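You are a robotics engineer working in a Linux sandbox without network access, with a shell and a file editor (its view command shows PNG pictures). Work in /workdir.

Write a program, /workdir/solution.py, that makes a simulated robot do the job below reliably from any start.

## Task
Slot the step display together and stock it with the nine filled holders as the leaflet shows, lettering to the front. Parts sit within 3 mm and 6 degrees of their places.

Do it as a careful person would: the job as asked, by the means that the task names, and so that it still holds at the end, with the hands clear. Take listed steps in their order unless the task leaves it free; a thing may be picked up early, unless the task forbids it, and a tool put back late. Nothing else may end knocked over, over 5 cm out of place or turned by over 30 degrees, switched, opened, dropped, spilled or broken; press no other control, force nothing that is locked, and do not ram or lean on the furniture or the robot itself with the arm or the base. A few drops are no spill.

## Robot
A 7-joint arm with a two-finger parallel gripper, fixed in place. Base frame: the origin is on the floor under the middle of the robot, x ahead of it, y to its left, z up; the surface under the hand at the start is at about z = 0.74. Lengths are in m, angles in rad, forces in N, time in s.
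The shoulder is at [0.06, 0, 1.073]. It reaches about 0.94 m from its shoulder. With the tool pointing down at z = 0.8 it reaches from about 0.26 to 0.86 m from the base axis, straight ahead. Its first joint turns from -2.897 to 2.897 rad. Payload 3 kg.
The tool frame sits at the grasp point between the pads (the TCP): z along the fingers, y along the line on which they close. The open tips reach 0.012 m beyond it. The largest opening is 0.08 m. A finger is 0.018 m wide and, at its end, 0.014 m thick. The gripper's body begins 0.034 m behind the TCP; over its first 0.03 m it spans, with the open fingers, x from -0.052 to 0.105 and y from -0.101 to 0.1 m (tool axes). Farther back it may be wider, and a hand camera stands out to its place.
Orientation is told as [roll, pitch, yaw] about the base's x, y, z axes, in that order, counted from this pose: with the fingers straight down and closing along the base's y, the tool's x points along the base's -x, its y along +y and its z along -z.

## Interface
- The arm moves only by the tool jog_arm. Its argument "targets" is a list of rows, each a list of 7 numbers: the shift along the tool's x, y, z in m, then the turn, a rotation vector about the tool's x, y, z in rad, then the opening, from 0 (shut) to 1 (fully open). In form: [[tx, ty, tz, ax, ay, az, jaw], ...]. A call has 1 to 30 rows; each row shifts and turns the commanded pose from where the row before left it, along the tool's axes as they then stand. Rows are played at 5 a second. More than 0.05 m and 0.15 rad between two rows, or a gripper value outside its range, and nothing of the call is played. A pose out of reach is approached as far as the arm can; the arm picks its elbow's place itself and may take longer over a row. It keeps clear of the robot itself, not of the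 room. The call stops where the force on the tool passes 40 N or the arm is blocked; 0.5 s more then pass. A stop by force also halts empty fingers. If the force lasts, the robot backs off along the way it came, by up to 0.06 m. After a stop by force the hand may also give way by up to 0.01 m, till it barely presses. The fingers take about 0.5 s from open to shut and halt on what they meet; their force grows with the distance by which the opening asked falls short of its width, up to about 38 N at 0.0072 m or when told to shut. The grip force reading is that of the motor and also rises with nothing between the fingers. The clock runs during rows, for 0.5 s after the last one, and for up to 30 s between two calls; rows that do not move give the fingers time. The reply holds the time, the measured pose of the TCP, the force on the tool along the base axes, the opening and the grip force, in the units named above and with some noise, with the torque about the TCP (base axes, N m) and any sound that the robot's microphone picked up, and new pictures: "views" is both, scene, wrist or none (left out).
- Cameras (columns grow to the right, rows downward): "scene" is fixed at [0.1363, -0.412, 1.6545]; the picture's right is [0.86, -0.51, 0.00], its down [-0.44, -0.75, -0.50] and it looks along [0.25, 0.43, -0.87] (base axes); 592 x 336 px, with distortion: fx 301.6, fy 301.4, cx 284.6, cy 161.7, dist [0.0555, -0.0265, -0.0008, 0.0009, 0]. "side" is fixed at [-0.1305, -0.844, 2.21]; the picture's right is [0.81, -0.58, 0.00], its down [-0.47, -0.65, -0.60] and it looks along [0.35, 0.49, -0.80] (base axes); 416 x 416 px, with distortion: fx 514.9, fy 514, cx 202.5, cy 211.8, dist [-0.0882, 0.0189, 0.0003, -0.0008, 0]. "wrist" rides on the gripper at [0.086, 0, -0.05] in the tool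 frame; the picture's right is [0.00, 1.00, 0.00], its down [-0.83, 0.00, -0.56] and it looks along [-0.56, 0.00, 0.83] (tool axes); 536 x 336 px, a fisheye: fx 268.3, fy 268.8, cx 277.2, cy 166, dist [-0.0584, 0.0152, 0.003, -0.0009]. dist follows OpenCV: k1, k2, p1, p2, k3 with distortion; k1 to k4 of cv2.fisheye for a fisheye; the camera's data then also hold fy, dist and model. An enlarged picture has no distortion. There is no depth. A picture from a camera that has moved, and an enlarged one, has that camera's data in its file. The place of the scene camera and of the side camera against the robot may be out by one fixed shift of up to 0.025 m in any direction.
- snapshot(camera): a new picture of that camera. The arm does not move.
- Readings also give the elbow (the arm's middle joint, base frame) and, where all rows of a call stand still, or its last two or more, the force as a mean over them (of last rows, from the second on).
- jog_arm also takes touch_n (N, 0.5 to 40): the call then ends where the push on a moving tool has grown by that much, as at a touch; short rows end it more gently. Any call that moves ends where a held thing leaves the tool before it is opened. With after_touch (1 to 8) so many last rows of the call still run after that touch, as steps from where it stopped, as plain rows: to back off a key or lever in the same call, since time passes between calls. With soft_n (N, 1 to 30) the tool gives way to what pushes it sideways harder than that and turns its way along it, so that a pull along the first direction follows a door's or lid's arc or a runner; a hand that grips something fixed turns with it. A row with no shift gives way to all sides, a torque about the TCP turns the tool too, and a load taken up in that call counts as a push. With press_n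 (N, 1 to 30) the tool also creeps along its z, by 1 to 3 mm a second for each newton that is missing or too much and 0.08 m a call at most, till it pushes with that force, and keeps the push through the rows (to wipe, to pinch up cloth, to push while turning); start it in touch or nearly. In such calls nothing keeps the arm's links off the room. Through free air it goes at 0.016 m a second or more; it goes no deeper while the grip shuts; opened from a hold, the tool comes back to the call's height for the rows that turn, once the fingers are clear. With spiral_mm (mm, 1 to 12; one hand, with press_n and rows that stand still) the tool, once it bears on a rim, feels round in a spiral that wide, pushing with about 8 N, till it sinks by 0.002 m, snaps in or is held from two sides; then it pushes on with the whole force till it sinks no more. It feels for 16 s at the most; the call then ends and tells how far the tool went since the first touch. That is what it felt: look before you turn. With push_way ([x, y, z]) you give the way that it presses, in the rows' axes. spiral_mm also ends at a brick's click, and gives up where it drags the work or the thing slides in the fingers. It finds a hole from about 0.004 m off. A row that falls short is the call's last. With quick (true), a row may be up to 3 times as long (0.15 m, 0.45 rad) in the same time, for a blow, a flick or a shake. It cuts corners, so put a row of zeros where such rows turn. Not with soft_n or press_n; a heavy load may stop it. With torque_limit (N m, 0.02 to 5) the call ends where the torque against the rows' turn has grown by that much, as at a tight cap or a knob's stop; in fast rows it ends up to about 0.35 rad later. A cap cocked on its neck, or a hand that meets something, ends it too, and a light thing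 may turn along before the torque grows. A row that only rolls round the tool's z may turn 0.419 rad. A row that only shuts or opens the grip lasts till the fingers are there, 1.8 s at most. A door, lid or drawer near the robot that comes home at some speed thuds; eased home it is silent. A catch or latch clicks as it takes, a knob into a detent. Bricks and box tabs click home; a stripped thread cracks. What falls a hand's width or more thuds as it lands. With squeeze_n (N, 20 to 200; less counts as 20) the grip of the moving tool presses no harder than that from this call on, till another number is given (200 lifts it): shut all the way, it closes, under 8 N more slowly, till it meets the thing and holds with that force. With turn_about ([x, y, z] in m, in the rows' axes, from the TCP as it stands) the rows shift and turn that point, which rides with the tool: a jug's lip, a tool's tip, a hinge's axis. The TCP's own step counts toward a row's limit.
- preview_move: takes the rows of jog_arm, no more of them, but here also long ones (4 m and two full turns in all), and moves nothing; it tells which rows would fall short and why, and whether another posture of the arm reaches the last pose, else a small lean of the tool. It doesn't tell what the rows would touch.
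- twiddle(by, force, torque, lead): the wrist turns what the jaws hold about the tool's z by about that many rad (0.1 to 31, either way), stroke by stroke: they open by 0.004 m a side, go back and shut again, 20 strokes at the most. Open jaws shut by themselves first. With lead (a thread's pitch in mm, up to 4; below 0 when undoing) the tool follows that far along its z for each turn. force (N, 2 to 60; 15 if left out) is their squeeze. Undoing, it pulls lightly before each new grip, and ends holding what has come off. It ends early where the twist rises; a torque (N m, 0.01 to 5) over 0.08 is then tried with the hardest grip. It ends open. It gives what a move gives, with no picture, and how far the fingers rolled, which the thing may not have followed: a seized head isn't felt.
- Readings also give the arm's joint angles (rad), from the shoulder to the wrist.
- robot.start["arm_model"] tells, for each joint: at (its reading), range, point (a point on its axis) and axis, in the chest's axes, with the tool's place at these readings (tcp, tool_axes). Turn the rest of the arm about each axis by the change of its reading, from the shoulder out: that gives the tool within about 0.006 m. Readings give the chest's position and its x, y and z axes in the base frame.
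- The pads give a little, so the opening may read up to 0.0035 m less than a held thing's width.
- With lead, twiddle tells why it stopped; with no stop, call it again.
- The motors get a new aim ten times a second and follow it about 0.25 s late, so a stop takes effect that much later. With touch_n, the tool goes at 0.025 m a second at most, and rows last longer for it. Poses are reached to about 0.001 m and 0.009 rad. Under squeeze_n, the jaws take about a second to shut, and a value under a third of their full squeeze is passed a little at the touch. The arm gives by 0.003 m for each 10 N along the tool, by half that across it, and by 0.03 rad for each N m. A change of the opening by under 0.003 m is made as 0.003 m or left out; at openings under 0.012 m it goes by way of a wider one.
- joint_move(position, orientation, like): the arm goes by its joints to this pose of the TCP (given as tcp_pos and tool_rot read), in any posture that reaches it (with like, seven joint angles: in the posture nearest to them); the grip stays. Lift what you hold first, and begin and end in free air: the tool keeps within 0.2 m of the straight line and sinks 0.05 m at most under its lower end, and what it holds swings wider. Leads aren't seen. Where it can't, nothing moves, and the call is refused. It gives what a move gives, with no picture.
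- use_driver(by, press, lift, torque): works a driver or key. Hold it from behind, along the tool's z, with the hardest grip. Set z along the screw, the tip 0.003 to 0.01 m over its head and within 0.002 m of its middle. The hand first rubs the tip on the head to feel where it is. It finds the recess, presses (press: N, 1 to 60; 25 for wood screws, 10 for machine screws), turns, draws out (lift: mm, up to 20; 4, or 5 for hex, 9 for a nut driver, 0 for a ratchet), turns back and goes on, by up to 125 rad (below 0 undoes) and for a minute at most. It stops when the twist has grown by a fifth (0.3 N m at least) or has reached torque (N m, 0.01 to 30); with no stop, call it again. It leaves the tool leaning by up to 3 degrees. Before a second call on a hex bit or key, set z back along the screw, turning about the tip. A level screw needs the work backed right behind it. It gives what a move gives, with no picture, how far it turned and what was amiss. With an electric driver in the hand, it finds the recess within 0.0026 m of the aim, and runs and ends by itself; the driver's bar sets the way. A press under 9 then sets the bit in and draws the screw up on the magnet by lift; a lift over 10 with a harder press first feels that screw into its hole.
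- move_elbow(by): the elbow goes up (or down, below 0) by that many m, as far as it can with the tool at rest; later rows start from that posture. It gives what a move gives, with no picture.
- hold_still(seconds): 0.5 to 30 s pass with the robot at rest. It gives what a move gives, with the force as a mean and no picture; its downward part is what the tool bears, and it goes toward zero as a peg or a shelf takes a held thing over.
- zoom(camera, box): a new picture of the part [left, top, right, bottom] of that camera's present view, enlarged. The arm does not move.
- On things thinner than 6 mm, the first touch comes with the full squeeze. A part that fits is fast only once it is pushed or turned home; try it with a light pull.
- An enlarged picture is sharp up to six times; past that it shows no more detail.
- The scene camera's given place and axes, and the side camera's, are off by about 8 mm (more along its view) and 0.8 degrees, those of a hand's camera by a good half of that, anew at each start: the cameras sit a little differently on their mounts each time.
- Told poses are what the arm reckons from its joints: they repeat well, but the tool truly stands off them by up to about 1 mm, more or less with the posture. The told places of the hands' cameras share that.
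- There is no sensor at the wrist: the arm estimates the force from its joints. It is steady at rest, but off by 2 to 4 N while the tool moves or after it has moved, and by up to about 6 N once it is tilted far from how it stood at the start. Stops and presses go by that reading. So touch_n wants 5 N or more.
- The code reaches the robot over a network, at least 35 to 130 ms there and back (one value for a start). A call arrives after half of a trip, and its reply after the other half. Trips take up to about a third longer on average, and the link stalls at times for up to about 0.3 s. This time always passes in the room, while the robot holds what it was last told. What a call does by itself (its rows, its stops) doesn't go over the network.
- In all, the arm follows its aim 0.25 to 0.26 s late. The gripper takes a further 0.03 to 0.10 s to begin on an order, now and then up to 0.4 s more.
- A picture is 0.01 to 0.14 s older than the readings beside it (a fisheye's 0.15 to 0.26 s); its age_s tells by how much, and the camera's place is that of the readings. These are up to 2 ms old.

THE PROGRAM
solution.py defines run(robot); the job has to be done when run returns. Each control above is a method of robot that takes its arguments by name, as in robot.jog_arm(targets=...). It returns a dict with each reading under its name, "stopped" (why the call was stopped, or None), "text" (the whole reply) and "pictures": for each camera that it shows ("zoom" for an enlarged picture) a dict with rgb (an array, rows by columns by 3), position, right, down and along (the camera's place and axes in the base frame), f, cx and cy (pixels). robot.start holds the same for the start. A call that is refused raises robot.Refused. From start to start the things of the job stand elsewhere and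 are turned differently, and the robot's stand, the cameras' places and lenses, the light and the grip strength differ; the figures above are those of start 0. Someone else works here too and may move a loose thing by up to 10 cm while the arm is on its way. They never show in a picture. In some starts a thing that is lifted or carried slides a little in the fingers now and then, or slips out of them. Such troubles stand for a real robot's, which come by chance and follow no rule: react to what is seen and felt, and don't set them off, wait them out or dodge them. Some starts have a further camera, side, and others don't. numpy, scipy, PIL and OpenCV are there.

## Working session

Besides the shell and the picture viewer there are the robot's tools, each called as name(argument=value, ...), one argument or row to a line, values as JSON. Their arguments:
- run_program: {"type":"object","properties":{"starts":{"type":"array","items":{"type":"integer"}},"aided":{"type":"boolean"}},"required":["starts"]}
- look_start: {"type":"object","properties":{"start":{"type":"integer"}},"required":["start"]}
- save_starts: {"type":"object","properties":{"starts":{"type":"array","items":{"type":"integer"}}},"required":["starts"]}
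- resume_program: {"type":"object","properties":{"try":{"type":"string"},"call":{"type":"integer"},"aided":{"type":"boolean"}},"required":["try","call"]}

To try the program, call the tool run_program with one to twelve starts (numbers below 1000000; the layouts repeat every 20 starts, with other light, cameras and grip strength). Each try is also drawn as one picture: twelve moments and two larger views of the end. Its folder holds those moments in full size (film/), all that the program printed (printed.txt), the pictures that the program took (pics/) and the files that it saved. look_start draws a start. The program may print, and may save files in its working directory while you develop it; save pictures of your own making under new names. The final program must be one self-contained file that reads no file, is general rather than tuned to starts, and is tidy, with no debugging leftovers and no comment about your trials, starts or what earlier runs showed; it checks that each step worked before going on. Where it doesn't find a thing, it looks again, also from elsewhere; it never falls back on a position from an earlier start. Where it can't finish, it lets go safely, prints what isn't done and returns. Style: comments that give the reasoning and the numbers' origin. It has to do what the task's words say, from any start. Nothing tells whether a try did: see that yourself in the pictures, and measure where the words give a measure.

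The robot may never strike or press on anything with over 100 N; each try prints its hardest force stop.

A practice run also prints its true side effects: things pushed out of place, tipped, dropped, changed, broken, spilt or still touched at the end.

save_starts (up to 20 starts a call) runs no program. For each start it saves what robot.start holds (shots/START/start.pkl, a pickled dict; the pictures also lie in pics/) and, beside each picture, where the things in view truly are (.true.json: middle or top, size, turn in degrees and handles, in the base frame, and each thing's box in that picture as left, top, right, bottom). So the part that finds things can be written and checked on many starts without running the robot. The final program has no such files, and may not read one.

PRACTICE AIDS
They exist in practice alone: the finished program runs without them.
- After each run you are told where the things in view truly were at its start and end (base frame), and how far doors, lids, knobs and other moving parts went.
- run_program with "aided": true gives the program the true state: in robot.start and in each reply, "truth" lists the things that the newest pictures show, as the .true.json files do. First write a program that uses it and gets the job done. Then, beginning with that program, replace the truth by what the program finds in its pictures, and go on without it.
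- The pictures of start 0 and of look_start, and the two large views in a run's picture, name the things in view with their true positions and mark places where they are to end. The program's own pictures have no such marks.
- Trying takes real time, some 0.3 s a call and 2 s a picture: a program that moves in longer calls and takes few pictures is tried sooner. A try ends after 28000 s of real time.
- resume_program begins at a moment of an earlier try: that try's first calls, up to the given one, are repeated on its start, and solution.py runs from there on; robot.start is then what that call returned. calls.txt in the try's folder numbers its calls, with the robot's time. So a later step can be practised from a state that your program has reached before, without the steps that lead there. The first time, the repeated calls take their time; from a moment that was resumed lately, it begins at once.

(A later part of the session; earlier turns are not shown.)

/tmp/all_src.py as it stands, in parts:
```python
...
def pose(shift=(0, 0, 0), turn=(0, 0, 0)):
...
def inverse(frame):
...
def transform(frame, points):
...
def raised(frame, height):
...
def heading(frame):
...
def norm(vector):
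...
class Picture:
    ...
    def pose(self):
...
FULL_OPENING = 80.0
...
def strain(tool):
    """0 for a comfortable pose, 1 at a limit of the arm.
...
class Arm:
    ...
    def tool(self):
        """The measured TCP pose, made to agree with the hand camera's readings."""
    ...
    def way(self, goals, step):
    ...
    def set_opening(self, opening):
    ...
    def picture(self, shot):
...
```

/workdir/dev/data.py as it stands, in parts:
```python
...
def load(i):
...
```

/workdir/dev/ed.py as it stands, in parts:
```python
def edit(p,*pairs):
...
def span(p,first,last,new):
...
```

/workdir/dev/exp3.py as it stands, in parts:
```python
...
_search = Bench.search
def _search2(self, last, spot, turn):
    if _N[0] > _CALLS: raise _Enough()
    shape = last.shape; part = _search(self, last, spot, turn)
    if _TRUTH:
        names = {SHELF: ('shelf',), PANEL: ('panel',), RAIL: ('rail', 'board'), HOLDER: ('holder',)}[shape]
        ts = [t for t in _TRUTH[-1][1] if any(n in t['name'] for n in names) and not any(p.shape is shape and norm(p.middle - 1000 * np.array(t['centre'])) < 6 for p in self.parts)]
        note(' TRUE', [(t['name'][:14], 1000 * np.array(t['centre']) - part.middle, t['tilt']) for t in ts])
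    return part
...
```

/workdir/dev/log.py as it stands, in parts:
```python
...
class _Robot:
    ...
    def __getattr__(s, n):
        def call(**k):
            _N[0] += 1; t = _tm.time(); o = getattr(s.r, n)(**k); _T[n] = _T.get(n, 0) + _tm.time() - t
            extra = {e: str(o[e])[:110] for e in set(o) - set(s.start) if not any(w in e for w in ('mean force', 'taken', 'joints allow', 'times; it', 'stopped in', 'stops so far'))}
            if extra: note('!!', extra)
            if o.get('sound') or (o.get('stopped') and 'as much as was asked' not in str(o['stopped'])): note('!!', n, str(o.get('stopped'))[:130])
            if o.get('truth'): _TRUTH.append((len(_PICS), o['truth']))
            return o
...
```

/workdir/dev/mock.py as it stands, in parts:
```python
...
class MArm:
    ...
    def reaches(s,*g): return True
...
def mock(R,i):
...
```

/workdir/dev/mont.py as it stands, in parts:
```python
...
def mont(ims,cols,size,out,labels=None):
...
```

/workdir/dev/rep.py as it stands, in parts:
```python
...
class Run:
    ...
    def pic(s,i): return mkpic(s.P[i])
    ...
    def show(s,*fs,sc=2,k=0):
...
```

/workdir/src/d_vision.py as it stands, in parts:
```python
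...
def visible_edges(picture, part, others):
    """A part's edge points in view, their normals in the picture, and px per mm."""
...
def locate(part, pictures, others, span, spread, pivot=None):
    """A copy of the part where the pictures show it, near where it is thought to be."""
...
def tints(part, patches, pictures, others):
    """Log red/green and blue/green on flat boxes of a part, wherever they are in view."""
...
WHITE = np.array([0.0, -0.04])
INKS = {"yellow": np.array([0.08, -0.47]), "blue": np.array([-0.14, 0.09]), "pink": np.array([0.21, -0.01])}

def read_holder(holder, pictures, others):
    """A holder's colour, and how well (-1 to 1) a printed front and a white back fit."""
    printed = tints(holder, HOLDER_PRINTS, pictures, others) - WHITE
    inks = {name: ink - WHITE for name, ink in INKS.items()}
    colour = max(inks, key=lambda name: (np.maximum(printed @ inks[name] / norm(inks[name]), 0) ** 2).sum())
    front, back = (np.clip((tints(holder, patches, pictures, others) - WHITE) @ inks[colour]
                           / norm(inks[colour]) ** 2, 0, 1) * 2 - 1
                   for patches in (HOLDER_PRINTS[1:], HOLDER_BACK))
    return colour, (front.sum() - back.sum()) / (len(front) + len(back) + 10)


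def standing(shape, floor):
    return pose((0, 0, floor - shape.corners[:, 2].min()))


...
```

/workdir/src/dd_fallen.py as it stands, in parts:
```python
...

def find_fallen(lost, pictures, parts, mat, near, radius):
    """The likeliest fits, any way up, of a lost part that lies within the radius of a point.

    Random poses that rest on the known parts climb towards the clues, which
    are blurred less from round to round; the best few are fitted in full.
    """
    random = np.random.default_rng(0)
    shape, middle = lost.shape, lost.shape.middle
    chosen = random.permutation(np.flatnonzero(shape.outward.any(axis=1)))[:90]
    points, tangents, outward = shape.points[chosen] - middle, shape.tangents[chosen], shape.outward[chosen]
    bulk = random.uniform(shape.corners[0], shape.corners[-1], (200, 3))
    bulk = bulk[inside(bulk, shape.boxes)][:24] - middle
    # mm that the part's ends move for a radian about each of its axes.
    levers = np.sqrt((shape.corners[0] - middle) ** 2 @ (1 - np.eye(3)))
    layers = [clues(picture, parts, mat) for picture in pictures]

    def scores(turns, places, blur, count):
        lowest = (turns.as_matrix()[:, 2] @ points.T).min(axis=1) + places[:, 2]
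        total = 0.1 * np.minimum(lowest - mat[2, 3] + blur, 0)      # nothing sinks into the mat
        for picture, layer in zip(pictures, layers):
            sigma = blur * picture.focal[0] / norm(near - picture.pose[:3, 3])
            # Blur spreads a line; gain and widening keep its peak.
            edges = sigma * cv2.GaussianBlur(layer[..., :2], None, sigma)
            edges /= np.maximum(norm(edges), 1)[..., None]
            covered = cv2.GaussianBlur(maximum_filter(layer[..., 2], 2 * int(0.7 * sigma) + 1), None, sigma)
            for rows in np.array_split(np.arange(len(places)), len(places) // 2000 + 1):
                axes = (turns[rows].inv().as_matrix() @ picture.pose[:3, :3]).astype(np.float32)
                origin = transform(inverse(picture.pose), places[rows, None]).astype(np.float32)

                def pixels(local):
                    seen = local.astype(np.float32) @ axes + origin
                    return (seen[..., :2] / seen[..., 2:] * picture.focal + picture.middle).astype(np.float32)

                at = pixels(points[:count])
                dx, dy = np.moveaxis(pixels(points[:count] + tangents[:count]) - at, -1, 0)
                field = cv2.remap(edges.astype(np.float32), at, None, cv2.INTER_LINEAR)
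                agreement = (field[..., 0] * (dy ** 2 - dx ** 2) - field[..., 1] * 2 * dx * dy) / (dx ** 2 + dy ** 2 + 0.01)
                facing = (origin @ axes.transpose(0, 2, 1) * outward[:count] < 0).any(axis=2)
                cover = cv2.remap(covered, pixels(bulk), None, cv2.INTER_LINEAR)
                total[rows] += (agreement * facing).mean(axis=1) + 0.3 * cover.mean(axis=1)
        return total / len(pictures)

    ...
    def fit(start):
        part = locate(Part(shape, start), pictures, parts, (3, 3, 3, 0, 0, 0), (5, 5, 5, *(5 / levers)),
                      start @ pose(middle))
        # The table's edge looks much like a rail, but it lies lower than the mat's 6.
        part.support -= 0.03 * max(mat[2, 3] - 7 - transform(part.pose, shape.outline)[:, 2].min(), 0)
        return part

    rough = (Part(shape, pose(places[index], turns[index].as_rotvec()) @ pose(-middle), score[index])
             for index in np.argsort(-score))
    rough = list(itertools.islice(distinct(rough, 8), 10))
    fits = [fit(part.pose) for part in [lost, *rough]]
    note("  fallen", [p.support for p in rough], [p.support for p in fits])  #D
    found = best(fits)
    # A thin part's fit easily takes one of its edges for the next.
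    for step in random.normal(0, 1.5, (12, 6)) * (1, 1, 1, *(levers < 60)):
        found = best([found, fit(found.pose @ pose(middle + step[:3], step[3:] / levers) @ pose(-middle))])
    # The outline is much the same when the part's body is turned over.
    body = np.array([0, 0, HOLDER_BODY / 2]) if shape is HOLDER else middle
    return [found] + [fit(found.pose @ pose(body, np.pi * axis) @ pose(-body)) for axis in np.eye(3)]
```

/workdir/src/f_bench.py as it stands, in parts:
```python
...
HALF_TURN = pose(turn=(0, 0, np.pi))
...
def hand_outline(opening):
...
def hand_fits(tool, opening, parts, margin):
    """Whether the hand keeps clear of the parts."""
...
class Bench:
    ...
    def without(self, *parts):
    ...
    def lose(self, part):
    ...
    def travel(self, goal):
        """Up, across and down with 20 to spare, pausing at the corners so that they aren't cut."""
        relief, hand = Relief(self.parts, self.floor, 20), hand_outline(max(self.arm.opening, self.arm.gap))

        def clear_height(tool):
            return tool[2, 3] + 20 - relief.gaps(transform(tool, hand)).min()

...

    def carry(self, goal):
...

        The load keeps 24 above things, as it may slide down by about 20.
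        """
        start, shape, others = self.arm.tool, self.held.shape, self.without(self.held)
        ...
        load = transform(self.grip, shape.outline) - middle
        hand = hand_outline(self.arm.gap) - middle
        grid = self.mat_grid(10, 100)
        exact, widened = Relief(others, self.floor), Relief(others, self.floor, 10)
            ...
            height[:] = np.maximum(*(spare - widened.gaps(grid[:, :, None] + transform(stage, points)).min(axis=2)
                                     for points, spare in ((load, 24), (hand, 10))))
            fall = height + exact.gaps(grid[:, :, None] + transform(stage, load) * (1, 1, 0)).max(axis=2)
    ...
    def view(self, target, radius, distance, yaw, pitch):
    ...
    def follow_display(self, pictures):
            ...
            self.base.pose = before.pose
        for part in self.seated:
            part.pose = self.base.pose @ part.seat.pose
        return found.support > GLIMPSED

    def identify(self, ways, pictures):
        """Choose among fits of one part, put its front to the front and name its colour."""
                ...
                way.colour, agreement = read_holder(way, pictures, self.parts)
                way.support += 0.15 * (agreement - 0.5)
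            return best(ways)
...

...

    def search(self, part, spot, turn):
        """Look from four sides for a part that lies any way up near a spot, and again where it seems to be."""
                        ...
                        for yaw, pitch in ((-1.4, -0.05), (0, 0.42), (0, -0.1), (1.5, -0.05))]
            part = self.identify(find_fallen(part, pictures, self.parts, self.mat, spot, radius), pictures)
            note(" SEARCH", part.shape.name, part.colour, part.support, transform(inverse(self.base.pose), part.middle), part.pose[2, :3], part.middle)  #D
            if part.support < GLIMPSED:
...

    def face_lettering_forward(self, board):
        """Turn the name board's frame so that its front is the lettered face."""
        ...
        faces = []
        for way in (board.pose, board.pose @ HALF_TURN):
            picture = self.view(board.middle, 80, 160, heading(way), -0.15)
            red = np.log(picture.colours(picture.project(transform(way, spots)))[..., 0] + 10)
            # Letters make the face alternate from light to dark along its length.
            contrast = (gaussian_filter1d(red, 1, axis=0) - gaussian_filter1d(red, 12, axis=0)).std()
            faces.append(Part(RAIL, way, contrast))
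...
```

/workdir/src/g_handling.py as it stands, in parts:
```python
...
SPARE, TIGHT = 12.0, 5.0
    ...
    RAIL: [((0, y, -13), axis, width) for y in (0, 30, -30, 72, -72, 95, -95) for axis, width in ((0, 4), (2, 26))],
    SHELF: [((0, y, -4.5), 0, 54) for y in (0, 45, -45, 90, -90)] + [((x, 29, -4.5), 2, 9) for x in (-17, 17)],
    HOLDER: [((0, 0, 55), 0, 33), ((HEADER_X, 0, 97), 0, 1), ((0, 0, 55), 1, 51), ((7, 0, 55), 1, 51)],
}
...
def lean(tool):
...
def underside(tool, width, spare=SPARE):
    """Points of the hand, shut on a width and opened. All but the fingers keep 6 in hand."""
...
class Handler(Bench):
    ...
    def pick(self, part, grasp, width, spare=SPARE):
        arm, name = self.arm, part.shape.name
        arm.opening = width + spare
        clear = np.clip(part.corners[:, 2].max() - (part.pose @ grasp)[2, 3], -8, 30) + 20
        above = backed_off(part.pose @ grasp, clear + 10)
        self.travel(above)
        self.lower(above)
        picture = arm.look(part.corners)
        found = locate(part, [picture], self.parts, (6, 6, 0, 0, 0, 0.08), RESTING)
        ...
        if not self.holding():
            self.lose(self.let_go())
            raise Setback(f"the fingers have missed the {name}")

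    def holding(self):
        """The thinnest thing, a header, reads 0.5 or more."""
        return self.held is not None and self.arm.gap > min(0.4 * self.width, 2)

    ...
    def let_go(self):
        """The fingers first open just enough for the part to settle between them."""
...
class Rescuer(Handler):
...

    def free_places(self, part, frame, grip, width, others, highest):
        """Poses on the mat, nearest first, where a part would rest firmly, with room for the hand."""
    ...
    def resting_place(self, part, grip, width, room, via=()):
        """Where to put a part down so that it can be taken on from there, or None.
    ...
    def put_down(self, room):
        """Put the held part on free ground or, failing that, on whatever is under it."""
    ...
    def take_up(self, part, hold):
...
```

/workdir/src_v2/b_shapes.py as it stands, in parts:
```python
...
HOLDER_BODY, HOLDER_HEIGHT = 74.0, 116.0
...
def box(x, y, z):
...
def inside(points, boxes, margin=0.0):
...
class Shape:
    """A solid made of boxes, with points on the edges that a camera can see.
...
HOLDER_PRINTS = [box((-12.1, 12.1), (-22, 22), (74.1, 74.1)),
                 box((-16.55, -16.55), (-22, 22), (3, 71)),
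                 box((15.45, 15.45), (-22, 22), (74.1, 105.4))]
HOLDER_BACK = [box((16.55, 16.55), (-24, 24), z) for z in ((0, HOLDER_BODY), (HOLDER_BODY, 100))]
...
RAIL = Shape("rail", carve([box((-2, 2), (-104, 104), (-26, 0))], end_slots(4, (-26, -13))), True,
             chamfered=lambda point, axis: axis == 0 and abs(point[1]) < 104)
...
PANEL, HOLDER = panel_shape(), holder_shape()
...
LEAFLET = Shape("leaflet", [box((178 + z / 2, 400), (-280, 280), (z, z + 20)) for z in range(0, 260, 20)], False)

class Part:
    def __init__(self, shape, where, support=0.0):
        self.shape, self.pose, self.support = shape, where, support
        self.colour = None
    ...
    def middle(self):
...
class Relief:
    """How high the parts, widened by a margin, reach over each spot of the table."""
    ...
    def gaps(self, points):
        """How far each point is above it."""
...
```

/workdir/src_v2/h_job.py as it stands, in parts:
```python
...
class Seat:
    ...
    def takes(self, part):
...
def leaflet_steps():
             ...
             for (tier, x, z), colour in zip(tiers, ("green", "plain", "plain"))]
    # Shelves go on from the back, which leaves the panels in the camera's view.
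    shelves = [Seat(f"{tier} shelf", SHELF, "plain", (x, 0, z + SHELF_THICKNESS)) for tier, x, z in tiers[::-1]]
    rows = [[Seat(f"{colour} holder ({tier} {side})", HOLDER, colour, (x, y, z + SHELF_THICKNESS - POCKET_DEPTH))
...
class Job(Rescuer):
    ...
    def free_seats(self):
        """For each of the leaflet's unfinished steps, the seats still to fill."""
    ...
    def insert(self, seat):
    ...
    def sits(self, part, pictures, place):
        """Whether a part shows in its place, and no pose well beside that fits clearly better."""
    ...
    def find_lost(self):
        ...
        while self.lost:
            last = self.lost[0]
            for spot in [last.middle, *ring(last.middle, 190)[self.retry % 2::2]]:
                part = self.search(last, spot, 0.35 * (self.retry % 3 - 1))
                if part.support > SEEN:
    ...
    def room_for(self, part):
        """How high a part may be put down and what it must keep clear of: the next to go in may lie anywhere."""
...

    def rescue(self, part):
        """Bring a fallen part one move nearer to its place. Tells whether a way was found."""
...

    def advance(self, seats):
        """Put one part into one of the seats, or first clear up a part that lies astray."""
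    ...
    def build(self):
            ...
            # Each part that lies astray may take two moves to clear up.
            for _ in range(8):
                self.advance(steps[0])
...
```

View /tmp/a.png

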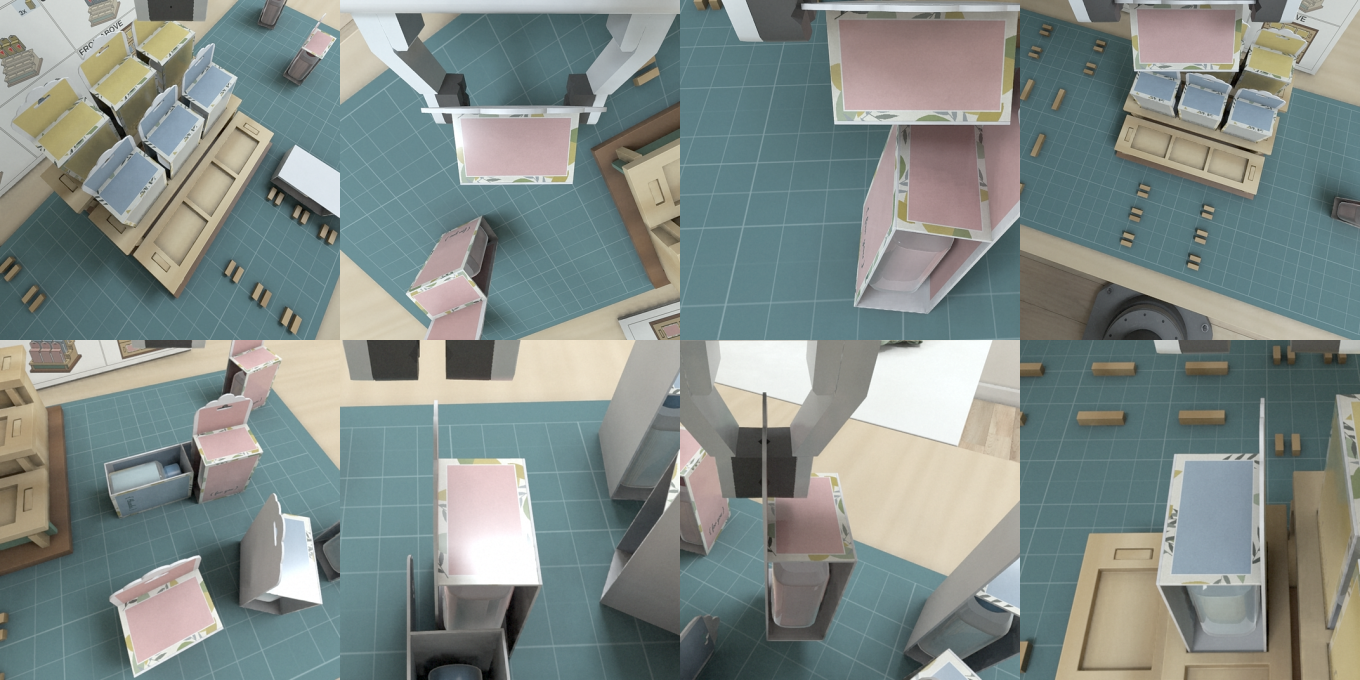

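```bash
cd /workdir && sed -i "s/'stops so far'))/'stops so far', 'every row', 'would fall'))/" dev/log.py; grep -E " p(124|135|166) " runs/022_start14/log.txt | grep -vE "preview|every row|placed|still" | cut -c1-140 | head -12; n=$(grep -m1 "set down False" runs/022_start14/log.txt | sed -E 's/^c([0-9]+).*/\1/'); sed -n "$((n-7)),$((n+1))p" runs/022_start14/calls.txt | tr '\n' ';'; cat > /tmp/v.py <<'E'
from rep import *
R=Run('022_start14')
ks=[[i for i,f in enumerate(R.F) if f['pics']==[p]][0] for p in (123,124,134,135)]
mont([R.show(k) for k in ks],4,340,'/tmp/a.png')
E
dev/py /tmp/v.py
```

```text
c566 p124 f430   grip 0.44 [-15.83 -0.17 -6.22 -1.00 416.30 0.13] 36.10 MOVED
c567 p124 f430  set down False [-5.65 -1.90 26.71 -11.90 15.18 3.44] [-1.40 3.40 0.40]
c621 p135 f485   grip 0.48 [-9.98 0.26 5.31 0.04 -721.50 0.10] 50.10 MOVED
c623 p135 f485  set down True [-8.39 -0.95 27.95 -6.39 17.34 -0.37] [-1.70 1.10 1.30]
c626 p135 f485 == blue holder (middle left) 1132.60
c751 p166 f584   grip 0.66 [-0.15 0.05 -0.02 4.48 1.03 0.89] 35.90 
c752 p166 f584    align [-0.37 0.06 0.61 0.51 2.80 -0.75]
c753 p166 f584  set down True [0.48 -0.51 1.04 0.95 -0.78 -0.49] [0.80 1.00 4.30]
c756 p166 f584 !! SETBACK no part for the blue holder (middle right) is in sight and in reach
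560 986.7 s preview_move;561 995.2 s jog_arm;562 996.2 s hold_still;563 997.3 s hold_still;564 998.4 s hold_still;565 999.4 s hold_still;566 999.5 s zoom;567 1003.5 s jog_arm;568 1004.7 s jog_arm;
```

View /tmp/a.png

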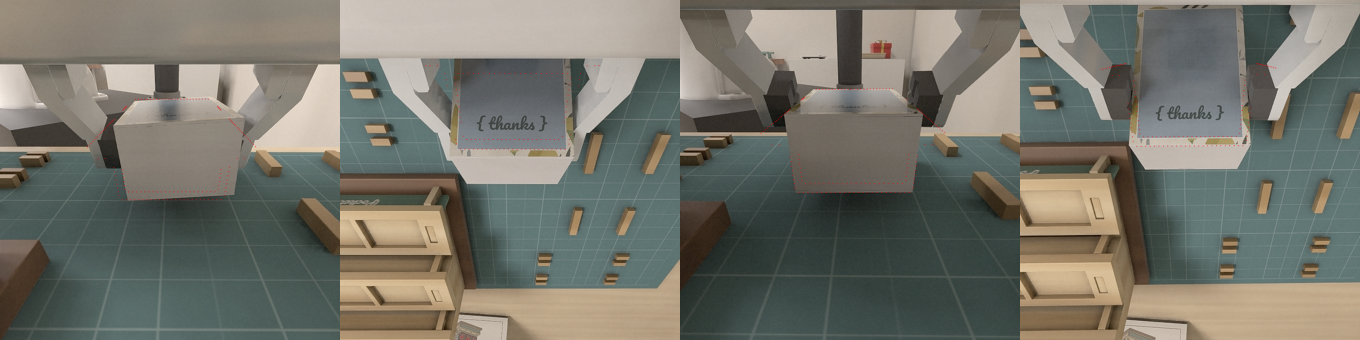

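```bash
cd /workdir && python3 - <<'E'
import sys; sys.path.insert(0,'dev')
from ed import *
span('d_vision.py','def read_holder','def standing','''def read_holder(holder, pictures, others):
    """A holder's colour, and how well (-1 to 1) a printed front and a white back fit."""
    inks = np.array(list(INKS.values())) - WHITE
    top, front, back = ((tints(holder, patches, pictures, others) - WHITE) @ inks.T / norm(inks)
                        for patches in (HOLDER_PRINTS[:1], HOLDER_PRINTS[1:], HOLDER_BACK))
    ink = (np.maximum(np.vstack([top, front]), 0) ** 2).sum(axis=0).argmax()
    front, back = (np.clip(tint / norm(inks), 0, 1) * 2 - 1 for tint in (front, back))
    return list(INKS)[ink], (front[:, ink].sum() - back.max(axis=1).sum()) / (len(front) + len(back) + 10)


''')
edit('dd_fallen.py',
('def find_fallen(lost, pictures, parts, mat, near, radius):','def find_fallen(lost, hints, pictures, parts, mat, near, radius):'),
('''round to round; the best few are fitted in full.
''','''round to round. The best few are fitted in full,
    and so are the hinted poses.
'''),
('''    bulk = bulk[inside(bulk, shape.boxes)][:24] - middle
''','''    bulk = bulk[inside(bulk, shape.boxes)]
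'''),
('pixels(bulk), None','pixels(bulk[:24] - middle), None'),
('seen[..., :2] / seen[..., 2:] * picture.focal + picture.middle).astype(np.float32)','flat * picture.focal + picture.middle).astype(np.float32)'),
('''                    seen = local.astype(np.float32) @ axes + origin
''','''                    seen = local.astype(np.float32) @ axes + origin
                    flat = seen[..., :2] / np.maximum(seen[..., 2:], 1)
'''),
('''        part.support -= 0.03 * max(mat[2, 3] - 7 - transform(part.pose, shape.outline)[:, 2].min(), 0)
''','''        solid = transform(part.pose, np.vstack([shape.outline, bulk]))
        part.support -= 0.03 * max(mat[2, 3] - 7 - solid[:, 2].min(), 0)
        part.support -= 2 * sum(inside(transform(inverse(other.pose), solid), other.shape.boxes, -1).mean()
                                for other in parts if other.shape is not LEAFLET)
'''),
('fits = [fit(part.pose) for part in [lost, *rough]]','fits = [*map(fit, hints), *(fit(part.pose) for part in rough)]'))
edit('f_bench.py',
('''        relief, hand = Relief(self.parts, self.floor, 20), hand_outline(max(self.arm.opening, self.arm.gap))
''','''        relief = Relief(self.parts + self.lost, self.floor, 20)
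        hand = np.vstack([hand_outline(0), hand_outline(FULL_OPENING)])
'''),
('''        The load keeps 24 above things, as it may slide down by about 20.
''','''        The load keeps 4 further above things than it can slide down, which is 20 at most.
'''),
('''        hand = hand_outline(self.arm.gap) - middle
''','''        hand, slide = hand_outline(self.arm.gap) - middle, np.clip(12 - middle[2] - load[:, 2].min(), 4, 20)
'''),
('((load, 24), (hand, 10))','((load, slide + 4), (hand, 10))'),
('way.support += 0.15 * (agreement - 0.5)','way.support += 0.2 * (agreement - 0.5)'),
('def search(self, part, spot, turn):','def search(self, part, hints, spot, turn):'),
('''            part = self.identify(find_fallen(part, pictures, self.parts, self.mat, spot, radius), pictures)
''','''            fits = find_fallen(part, [part.pose, *hints], pictures, self.parts, self.mat, spot, radius)
            part = self.identify(fits, pictures)
'''),
('''        for way in (board.pose, board.pose @ HALF_TURN):
            picture''','''        for way in (board.pose, board.pose @ HALF_TURN):
            if way[2, 0] > 0.3:     # it faces down, so the other face decides
                faces.append(Part(RAIL, way, 0.1))
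                continue
            picture'''))
edit('g_handling.py',
('''        arm.opening = width + spare
        clear''','''        clear'''),
('''        self.travel(above)
''','''        self.travel(above)
        arm.set_opening(width + spare)
'''),
('[((x, 29, -4.5), 2, 9) for x in (-17, 17)]','[((x, 29, -4.5), 2, 9) for x in (-17, 17, -31, 31)]'),
('((0, 0, 55), 1, 51), ((7, 0, 55), 1, 51)],','((0, 0, 55), 1, 51), ((7, 0, 55), 1, 51),\n             *(((x, y, 37), 2, HOLDER_BODY) for x, y in ((-5, 0), (0, 15), (0, -15)))],'),
('''        self.let_go()
        if place is not None and seen and abs(place[2, :3]).max() > 0.999:
            part.pose = place
        else:
            self.lose(part)
''','''        self.lose(self.let_go())
'''),
('''    def free_places(self''','''    def blockers(self, part):
        """The fewest loose parts that have to give way for the hand to get at a part."""
        reliefs = {other: Relief([other], self.floor, 4) for other in self.loose if other is not part}
        options = [(not hold.stands, [other for other, relief in reliefs.items()
                                      if relief.gaps(underside(hold.tool, hold.width, hold.spare)).min() < 0])
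                   for hold in itertools.islice(self.holds(part, self.without(*self.loose)), 30)]
        options = [option for option in options if option[1]]
        return min(options, key=lambda option: 2 * option[0] + len(option[1]), default=(0, []))[1]

    def free_places(self'''))
edit('h_job.py',
('''    # Shelves go on from the back, which leaves the panels in the camera's view.
''','''    # So do the shelves: one that slips then lands on another, not on the bare steps.
'''),
('''SHELF_THICKNESS)) for tier, x, z in tiers[::-1]]''','''SHELF_THICKNESS)) for tier, x, z in tiers]'''),
('''        for part in self.seated:
            if part.shape is kinds[-1] and not self.sits(part, pictures, part.pose):
''','''        for part in self.seated:
            # A fallen part may hide one that is in its place.
            shown = sum(len(visible_edges(picture, part, self.parts)[0]) for picture in pictures)
            if part.shape is kinds[-1] and shown > 60 and not self.sits(part, pictures, part.pose):
'''),
('''            last = self.lost[0]
''','''            last = self.lost[0]
            hints = [self.base.pose @ seat.pose for seat in self.free_seats()[0] if seat.shape is last.shape]
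'''),
('self.search(last, spot,','self.search(last, hints, spot,'),
('for _ in range(8):','for _ in range(14):'))
span('h_job.py','    def rescue(self','    def advance','''    def rescue(self, part, keep_clear=()):
        """Bring a part that lies astray one move nearer to its place. Tells whether a way was found."""
        arm, others, (highest, obstacles) = self.arm, self.without(part), self.room_for(part)
        room = highest, [*obstacles, *keep_clear]
        if part.colour == "green":
            self.face_lettering_forward(part)
        holds = (hold for hold in self.holds(part, others) if arm.reaches(*hold.via))
        holds = list(itertools.islice(holds, 12))
        # Panels and rails don't stand well alone, so they go straight in if the hand has room there.
        for hold, seat in itertools.product(holds, self.free_seats()[0][:{PANEL: 2, RAIL: 1}.get(part.shape, 0)]):
            grip, width = hold.last
            tools = [self.base.pose @ seat.pose @ place @ inverse(grip) for place in (np.eye(4), seat.hover)]
            if (seat.takes(part) and hold.stands and strain(raised(tools[0], 40)) < 0.9
                    and all(hand_fits(tool, width + SPARE, others, 2) for tool in tools)
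                    and arm.reaches(*hold.via, raised(tools[0], 60), tools[0])):
                note("== RESCUE to", seat.name, hold.width, lean(hold.tool), lean(tools[0]))  #D
                self.take_up(part, hold)
                self.insert(seat)
                return True
        for hold in holds:
            if self.resting_place(part, *hold.last, room, hold.via) is not None:
                note("== RESCUE", part.shape.name, hold.width, hold.stands, lean(hold.tool), hold.tool[2, 1], inverse(hold.grip)[:3, 3])  #D
                self.take_up(part, hold)
                self.put_down(room)
                return True
        note("!! no rescue", part.shape.name, len(holds))  #D
        elbow_room = Part(ELBOW_ROOM, pose(part.middle, (0, 0, heading(self.mat))))
        return not keep_clear and any(self.rescue(other, [elbow_room]) for other in self.blockers(part))

''')
edit('b_shapes.py',('''

class Part:''','''
# What the palm may sweep round a part that it takes.
ELBOW_ROOM = Shape("elbow room", [box((-110, 110), (-110, 110), (0, 20))], True)


class Part:'''))
s=open('dev/exp3.py').read().replace('(self, last, spot, turn)','(self, last, hints, spot, turn)'); open('dev/exp3.py','w').write(s)
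E
cat > /tmp/v.py <<'E'
from mock import *
note=lambda *a:None
import data; data.note=note
for name,i,shape in (('022_start14',116,HOLDER),('022_start14',132,HOLDER),('022_start14',163,HOLDER),('021_start2',68,HOLDER),('021_start4',39,HOLDER),('021_start7',39,HOLDER),('021_start13',32,HOLDER),('021_start13',61,HOLDER),('022_start5',150,HOLDER),('022_start5',215,HOLDER),('022_start11',150,HOLDER)):
    R=Run(name); j=mock(R,i); pics=[R.pic(k) for k in range(i-3,i+1)]
    fs=[f for f in R.F if f['pics']==list(range(i-3,i+1))]; f=max(fs,key=lambda f:f['support']); body=np.array([0,0,37.])
    ways=[locate(Part(shape,w),pics,j.parts,(3,3,3,0,0,0),(5,5,5,.08,.08,.15),w@pose(shape.middle)) for w in [f['pose']]+[f['pose']@pose(body,np.pi*a)@pose(-body) for a in np.eye(3)]]
    print(name[2:],i,*['%.2f %s%+.2f|'%(w.support,(r:=read_holder(w,pics,j.parts))[0][0],r[1]) for w in ways], (p:=j.identify(ways,pics)).colour,p.pose[2,:3].round(1))
E
dev/py /tmp/v.py
```

```text
2_start14 116 0.78 b-0.34| 0.73 y-0.62| 0.72 y+0.21| 0.62 y+0.07| yellow [-0.  0. -1.]
2_start14 132 0.82 b+0.09| 0.70 b+0.33| 0.74 y-0.50| 0.73 y-0.10| blue [-1. -0.  0.]
2_start14 163 0.81 b+0.10| 0.67 b+0.36| 0.72 y-0.51| 0.72 y-0.12| blue [-1. -0.  0.]
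1_start2 68 0.68 y-0.49| 0.71 y-0.20| 0.82 b+0.16| 0.65 y-0.32| blue [-1.  -0.1  0. ]
1_start4 39 0.81 y-0.44| 0.66 y-0.31| 0.64 y-0.13| 0.72 y-0.21| yellow [-0. -1. -0.]
1_start7 39 0.69 y+0.63| 0.52 y-0.14| 0.35 y-0.41| 0.31 p-0.60| yellow [ 1.  -0.  -0.1]
1_start13 32 0.68 y+0.70| 0.59 y+0.33| 0.56 y-0.67| 0.55 y-0.63| yellow [-0. -1.  0.]
1_start13 61 0.79 y+0.86| 0.64 y+0.50| 0.68 y-0.62| 0.69 y-0.83| yellow [-1.   0.1 -0.1]
2_start5 150 0.82 y+0.05| 0.60 y-0.29| 0.45 b+0.15| 0.37 b+0.02| yellow [1. 0. 0.]
2_start5 215 0.70 b+0.41| 0.69 b-0.06| 0.68 y+0.01| 0.64 b-0.08| blue [-0.2 -0.   1. ]
2_start11 150 0.81 b+0.64| 0.65 b+0.75| 0.64 b-0.30| 0.81 p-0.61| blue [-0.  1. -0.]
```

```bash
cd /workdir && ls && wc -l src/*.py && cat dev/mk.sh && cat dev/plan.py && ls dev && ls runs 2>/dev/null | tail -5
```

```text
__pycache__
dev
pics
runs
shots
solution.py
src
src_v1
src_v2
start0
   67 src/a_basics.py
  235 src/b_shapes.py
   50 src/c_camera.py
  304 src/d_vision.py
  117 src/dd_fallen.py
  199 src/e_arm.py
  284 src/f_bench.py
  369 src/g_handling.py
  295 src/h_job.py
 1920 total
#!/bin/bash
# usage: mk.sh [dev suffix files]
cd /workdir; cat src/*.py "$@" > solution.py; python3 -m py_compile solution.py
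_SEED = 0; _PLAN = dict(panel=0, rail=0, shelf=2, holder=3); _STOP = 17; _CALLS = 1100
_run3 = _run
def _run(robot):
    if int(robot.start['pictures']['wrist']['rgb'].sum()) % 3 == 0: _PLAN.update(shelf=0, holder=4)
    _run3(robot)
collect.py
common.py
data.py
ed.py
ev
exp1.py
exp2.py
exp3.py
exp4.py
exp5.py
fake.py
fine.py
geo.py
hold.py
ik.py
lg
log.py
mk.sh
mock.py
mont.py
plan.py
py
rep.py
023_start15
023_start4204
023_start5309
023_start7514
023_start9718
```

```bash
cd /workdir && cat src/a_basics.py src/b_shapes.py src/c_camera.py
```

```text
"""Slot the step display together and stock it, as its leaflet shows."""
import copy
import functools
import itertools

import cv2
import numpy as np
from scipy.ndimage import gaussian_filter1d, maximum_filter
from scipy.optimize import least_squares
from scipy.sparse import csr_matrix
from scipy.sparse.csgraph import dijkstra
from scipy.spatial.transform import Rotation

# ------------------------------------------------------------------ poses
# Lengths are in mm and angles in rad; a pose is a 4 x 4 matrix.


def pose(shift=(0, 0, 0), turn=(0, 0, 0)):
    result = np.eye(4)
    result[:3, :3] = Rotation.from_rotvec(turn).as_matrix()
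    result[:3, 3] = shift
    return result


def inverse(frame):
    return np.linalg.inv(frame)


def transform(frame, points):
    return np.asarray(points, float) @ frame[:3, :3].T + frame[:3, 3]


def difference(first, second):
    """Shift and turn that lead from first to second, in the axes of first."""
    step = inverse(first) @ second
    return np.r_[step[:3, 3], Rotation.from_matrix(step[:3, :3]).as_rotvec()]


def nudged(frame, step):
    return frame @ pose(step[:3], step[3:])


def raised(frame, height):
    return pose((0, 0, height)) @ frame


def at_height(frame, z):
    return raised(frame, z - frame[2, 3])


def heading(frame):
    return np.arctan2(-frame[0, 1], frame[1, 1])


def norm(vector):
    return np.linalg.norm(vector, axis=-1)


FINGERS_DOWN = np.diag([-1.0, 1.0, -1.0, 1.0])


def tool_pose(position, yaw, pitch=0.0, roll=0.0):
    """At yaw 0 the camera is on the -x side; a positive pitch lifts it."""
    turn = Rotation.from_euler("xyz", [roll, pitch, yaw]).as_rotvec()
    return pose(position, turn) @ FINGERS_DOWN


# ------------------------------------------------------------------- parts
# The kit's sizes, measured in calibrated pictures. In each part's own frame
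# z is up and x points to the back of the finished display.

MAT_Z = 746.0           # the table at about 740 plus the mat; the base refines it
MAT_SIZE = (330.0, 790.0)
BASE_THICKNESS = 12.0
PANEL_Y = 93.0          # slots, rail notches and shelf slots, from the middle
STEP_X = (-56.0, 0.0, 56.0)
STEP_Z = (30.0, 58.0, 86.0)
NOTCH_X = -19.0         # a rail's notch, from the middle of its step
POCKET_Y = (-58.0, 0.0, 58.0)
POCKET_DEPTH = 4.5
SHELF_THICKNESS = 9.0
HEADER_X = 16.0         # the plane of a holder's header card
HOLDER_BODY, HOLDER_HEIGHT = 74.0, 116.0
CHAMFER = 0.9
RACK_HEIGHT = 8.0


def box(x, y, z):
    return np.array([sorted(x), sorted(y), sorted(z)], float).T


def corners_of(block):
    return np.array(list(itertools.product(*block.T)))


def around(middle, width):
    return middle - width / 2, middle + width / 2


def carve(blocks, holes):
    """The boxes that are left of the blocks once the holes are cut."""
    for hole in holes:
        pieces = []
        for block in blocks:
            if (hole[0] >= block[1]).any() or (hole[1] <= block[0]).any():
                pieces.append(block)
                continue
            rest = block.copy()
            for axis, side in itertools.product(range(3), range(2)):
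                if rest[0, axis] < hole[side, axis] < rest[1, axis]:
                    pieces.append(rest.copy())
                    pieces[-1][1 - side, axis] = rest[side, axis] = hole[side, axis]
        blocks = pieces
    return blocks


def box_edges(block, spacing):
    """Points along each edge of a box, clear of its corners, and their axis."""
    for axis in range(3):
        length = block[1, axis] - block[0, axis]
        if length < 3:
            continue
        others = [other for other in range(3) if other != axis]
        along = np.linspace(block[0, axis] + 1.4, block[1, axis] - 1.4,
                            max(int(length / spacing), 3))
        for corner in set(itertools.product(*block[:, others].T)):
            points = np.empty((len(along), 3))
            points[:, axis], points[:, others] = along, corner
            yield points, axis


def outline(boxes):
    """Points about 6 apart on the edges of boxes, for tests of clearance."""
    edges = [points for block in boxes for points, _ in box_edges(block, 6.0) if len(points) > 3]
    return np.vstack([*map(corners_of, boxes), *edges])


def inside(points, boxes, margin=0.0):
    points = points[..., None, :]
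    return ((points > boxes[:, 0] - margin) & (points < boxes[:, 1] + margin)).all(axis=-1).any(axis=-1)


class Shape:
    """A solid made of boxes, with points on the edges that a camera can see.

    outward points diagonally out of the solid at each such edge. A print is
    a flat box whose outline shows. chamfered(points, axis) picks the edges
    that show as two lines.
    """

    def __init__(self, name, boxes, symmetric, prints=(), chamfered=None, spacing=3.0):
        self.name, self.boxes, self.symmetric = name, np.array(boxes), symmetric
        self.corners = corners_of(np.array([self.boxes[:, 0].min(axis=0), self.boxes[:, 1].max(axis=0)]))
        self.middle, self.outline = self.corners.mean(axis=0), outline(self.boxes)
        found = []
        for points, axis in (edge for block in boxes for edge in box_edges(block, spacing)):
            diagonals = np.insert([[1, 1], [1, -1], [-1, 1], [-1, -1]], axis, 0, axis=1)
            filled = inside(points[:, None] + 0.02 * diagonals, self.boxes)
            # An inner corner belongs to two boxes, so each gives half of its points.
            hollow = points[filled.sum(axis=1) == 3][::2]
            found.append((hollow, axis, 0 * hollow))
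            convex = filled.sum(axis=1) == 1
            points, outward = points[convex], -diagonals[filled[convex].argmax(axis=1)]
            if len(points) and chamfered and chamfered(points[0], axis):
                found += [(points - CHAMFER * outward * side, axis, outward)
                          for side in np.delete(np.eye(3), axis, axis=0)]
            else:
                found.append((points, axis, outward))
        found += [(points, axis, 0 * points)
                  for block in prints for points, axis in box_edges(block, spacing)]
        self.points = np.vstack([points for points, _, _ in found])
        self.tangents = np.vstack([0 * points + np.eye(3)[axis] for points, axis, _ in found])
        self.outward = np.vstack([outward for _, _, outward in found])


def joined(placed):
    """One shape from several, each given with its offset."""
    whole = copy.copy(placed[0][0])
    for name, share in (("boxes", 1), ("points", 1), ("corners", 1), ("tangents", 0), ("outward", 0)):
        setattr(whole, name, np.concatenate([getattr(shape, name) + share * offset for shape, offset in placed]))
    return whole


def end_slots(length, z):
    return [box(around(0, length), around(y, 6.7), z) for y in (-PANEL_Y, PANEL_Y)]


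def panel_shape():
    ply = around(0, 6)
    steps = list(zip(STEP_X, STEP_Z))
    blocks = [box(around(x, 56), ply, (0, z)) for x, z in steps]
    notches = [box(around(x + NOTCH_X, 4.7), ply, (z - 13, z)) for x, z in steps]
    tabs = [box(around(x, 20), ply, (z, z + 8.5)) for x, z in steps]
    tabs.append(box(around(0, 140), ply, (-8, 0)))
    # Tabs and notches have lead-ins; the steps' own corners are square.
    return Shape("side panel", carve(blocks, notches) + tabs, False, spacing=2.0,
                 chamfered=lambda point, axis: axis == 1 and abs(point[0]) not in (28, 84))


def holder_shape():
    width = around(0, 51)
    sleeve = carve([box((-16.5, 16.5), width, (0, HOLDER_BODY))],
                   [box((-15.5, 15.5), width, (0.8, HOLDER_BODY - 0.8))])
    header = box(around(HEADER_X, 1), width, (HOLDER_BODY, 100))
    shape = Shape("holder", sleeve + [header], False, prints=HOLDER_PRINTS, spacing=2.0)
    # The header ends in a scalloped crown: it hides things but has no straight edge.
    straight = shape.points[:, 2] != 100
    for name in ("points", "tangents", "outward"):
        setattr(shape, name, getattr(shape, name)[straight])
    crown = [box(around(HEADER_X, 1), around(0, span), (100, top))
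             for span, top in ((46, 105), (33, 111), (13, HOLDER_HEIGHT))]
    shape.boxes = np.vstack([shape.boxes, crown, [box((-12, 12), (-21, 21), (1, 73))]])  # the bottle
    shape.corners[shape.corners[:, 2] > 0, 2] = HOLDER_HEIGHT
    shape.middle, shape.outline = shape.corners.mean(axis=0), outline(shape.boxes)
    return shape


# The coloured fields on a holder's top, front and header.
HOLDER_PRINTS = [box((-12.1, 12.1), (-22, 22), (74.1, 74.1)),
                 box((-16.55, -16.55), (-22, 22), (3, 71)),
                 box((15.45, 15.45), (-22, 22), (74.1, 105.4))]
HOLDER_BACK = [box((16.55, 16.55), (-24, 24), z) for z in ((0, HOLDER_BODY), (HOLDER_BODY, 100))]
RAIL_FACES = [box((-1.5, 1.5), (-90, 90), (0.1, 0.1))] + [box((x, x), (-90, 90), (-26, 0)) for x in (-2.1, 2.1)]
# Origins: the middle of the top face, but a panel's shoulder and a holder's foot.
BASE = Shape("base", carve([box((-92, 92), (-112, 112), (-BASE_THICKNESS, 0))],
                           end_slots(140.7, (-9, 0))), True)
RAIL = Shape("rail", carve([box((-2, 2), (-104, 104), (-26, 0))], end_slots(4, (-26, -13))), True,
             chamfered=lambda point, axis: axis == 0 and abs(point[1]) < 104)
SHELF = Shape("shelf", carve([box((-27, 27), (-106, 106), (-SHELF_THICKNESS, 0))],
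                             end_slots(20.7, (-SHELF_THICKNESS, 0))
                             + [box((-17.5, 17.5), around(y, 53), (-POCKET_DEPTH, 0))
                                for y in POCKET_Y]), True)
PANEL, HOLDER = panel_shape(), holder_shape()
# Panels and rails come standing between small blocks, shelves lying on battens.
RACKS = {PANEL: Shape("panel rack", [box(around(x, 16), around(y, 6), (0, RACK_HEIGHT))
                                     for x in (-52, 52) for y in (-6.3, 6.3)], True),
         RAIL: Shape("rail rack", [box(around(x, 6), around(y, 16), (0, RACK_HEIGHT))
                                   for x in (-5.3, 5.3) for y in (-52, 52)], True),
         SHELF: Shape("battens", [box((-18, 18), around(y, 8), (0, RACK_HEIGHT)) for y in (-29, 29)], True)}
# In the mat's frame: the leaflet leans back by 30 degrees somewhere behind the mat.
LEAFLET = Shape("leaflet", [box((178 + z / 2, 400), (-280, 280), (z, z + 20)) for z in range(0, 260, 20)], False)

# What the palm may sweep round a part that it takes.
ELBOW_ROOM = Shape("elbow room", [box((-110, 110), (-110, 110), (0, 20))], True)


class Part:
    def __init__(self, shape, where, support=0.0):
        self.shape, self.pose, self.support = shape, where, support
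        self.colour = None
        self.seat = None    # its place in the base's frame, once it sits there

    @property
    def corners(self):
        return transform(self.pose, self.shape.corners)

    @property
    def middle(self):
        return self.corners.mean(axis=0)

    @property
    def tilt(self):
        return np.arccos(np.clip(self.pose[2, 2], -1, 1))


class Relief:
    """How high the parts, widened by a margin, reach over each spot of the table."""

    CELL, HALF = 2.0, 600

    def __init__(self, parts, floor, margin=0.0):
        heights = np.full((2 * self.HALF, 2 * self.HALF), floor, np.float32)
        blocks = [transform(part.pose, corners_of(block)) for part in parts for block in part.shape.boxes]
        for corners in sorted(blocks, key=lambda corners: corners[:, 2].max()):
            cv2.fillConvexPoly(heights, cv2.convexHull(self.cells(corners)), corners[:, 2].max())
        width = 2 * round(margin / self.CELL) + 1
        self.heights = cv2.dilate(heights, cv2.getStructuringElement(cv2.MORPH_ELLIPSE, (width, width)))

    def cells(self, points):
        return np.clip(points[..., :2] / self.CELL + self.HALF + 0.5, 0, 2 * self.HALF - 1).astype(np.int32)

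    def gaps(self, points):
        """How far each point is above it."""
        cells = self.cells(points)
        return points[..., 2] - self.heights[cells[..., 1], cells[..., 0]]


# In the tool frame: the hand camera with its stalk, and the arm's last two links.
BEHIND_LENS = [box((-52, 105), (-25, 25), (-110, -34)), box((-60, 60), (-60, 60), (-220, -100)),
               box((-80, 80), (-80, 80), (-280, -150))]


def hand_boxes(gap):
    """Finger tips, finger roots and palm in the tool frame."""
    half = gap / 2
    fingers = [block for side in (-1, 1) for block in (
        box((-9, 9), (side * half, side * (half + 14)), (-9, 12)),
        box((-10, 10), (side * (half + 6), side * (half + 21)), (-20, -6)),
        box((-11, 11), (side * (half + 10), side * (half + 28)), (-34, -20)))]
    return np.array(fingers + [box((-22, 22), (-101, 101), (-100, -34))])


# ---------------------------------------------------------------- pictures


class Picture:
    """A picture with its lens. error is the camera's true pose in its told one."""

    def __init__(self, shot, error, tool=None, gap=0.0):
        self.rgb = np.ascontiguousarray(shot["rgb"])
        self.told = np.eye(4)
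        axes = np.array([shot["right"], shot["down"], shot["along"]]).T
        self.told[:3, :3] = Rotation.from_matrix(axes).as_matrix()
        self.told[:3, 3] = 1000 * np.array(shot["position"])
        self.focal = np.array([shot["f"], shot.get("fy", shot["f"])])
        self.middle = np.array([shot["cx"], shot["cy"]])
        self.model, self.dist = shot.get("model"), shot.get("dist")
        self.error, self.tool, self.gap = error, tool, gap

    @property
    def pose(self):
        return self.told @ self.error

    @property
    def edge_noise(self):
        """The slope (levels per px) that grain alone rarely reaches."""
        green = self.rgb[::4, :, 1].astype(float)
        return 1.0 + 0.9 * np.minimum(abs(green[:, 2:] - green[:, :-2]), 6).mean()

    def project(self, points, camera=None):
        local = transform(inverse(self.pose if camera is None else camera), points)
        flat = local[..., :2] / np.maximum(local[..., 2:], 1.0)
        if self.model == "fisheye":
            radius = np.maximum(norm(flat), 1e-9)[..., None]
            angle = np.arctan(radius)
            flat = flat / radius * angle * np.polyval([*self.dist[::-1], 1], angle ** 2)
        elif self.model:
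            # The polynomial only holds inside the field of view.
            square = np.minimum(norm(flat) ** 2, 1.5)[..., None]
            flat = flat * (1 + self.dist[0] * square + self.dist[1] * square ** 2)
        return flat * self.focal + self.middle

    def contains(self, pixels, margin=3):
        size = np.array(self.rgb.shape[1::-1])
        return ((pixels >= margin) & (pixels <= size - 1 - margin)).all(axis=-1)

    def colours(self, pixels):
        """Interpolated colours at a table (rows x columns x 2) of pixels."""
        return cv2.remap(self.rgb.astype(np.float32), pixels.astype(np.float32), None,
                         cv2.INTER_LINEAR, borderMode=cv2.BORDER_REPLICATE)
```

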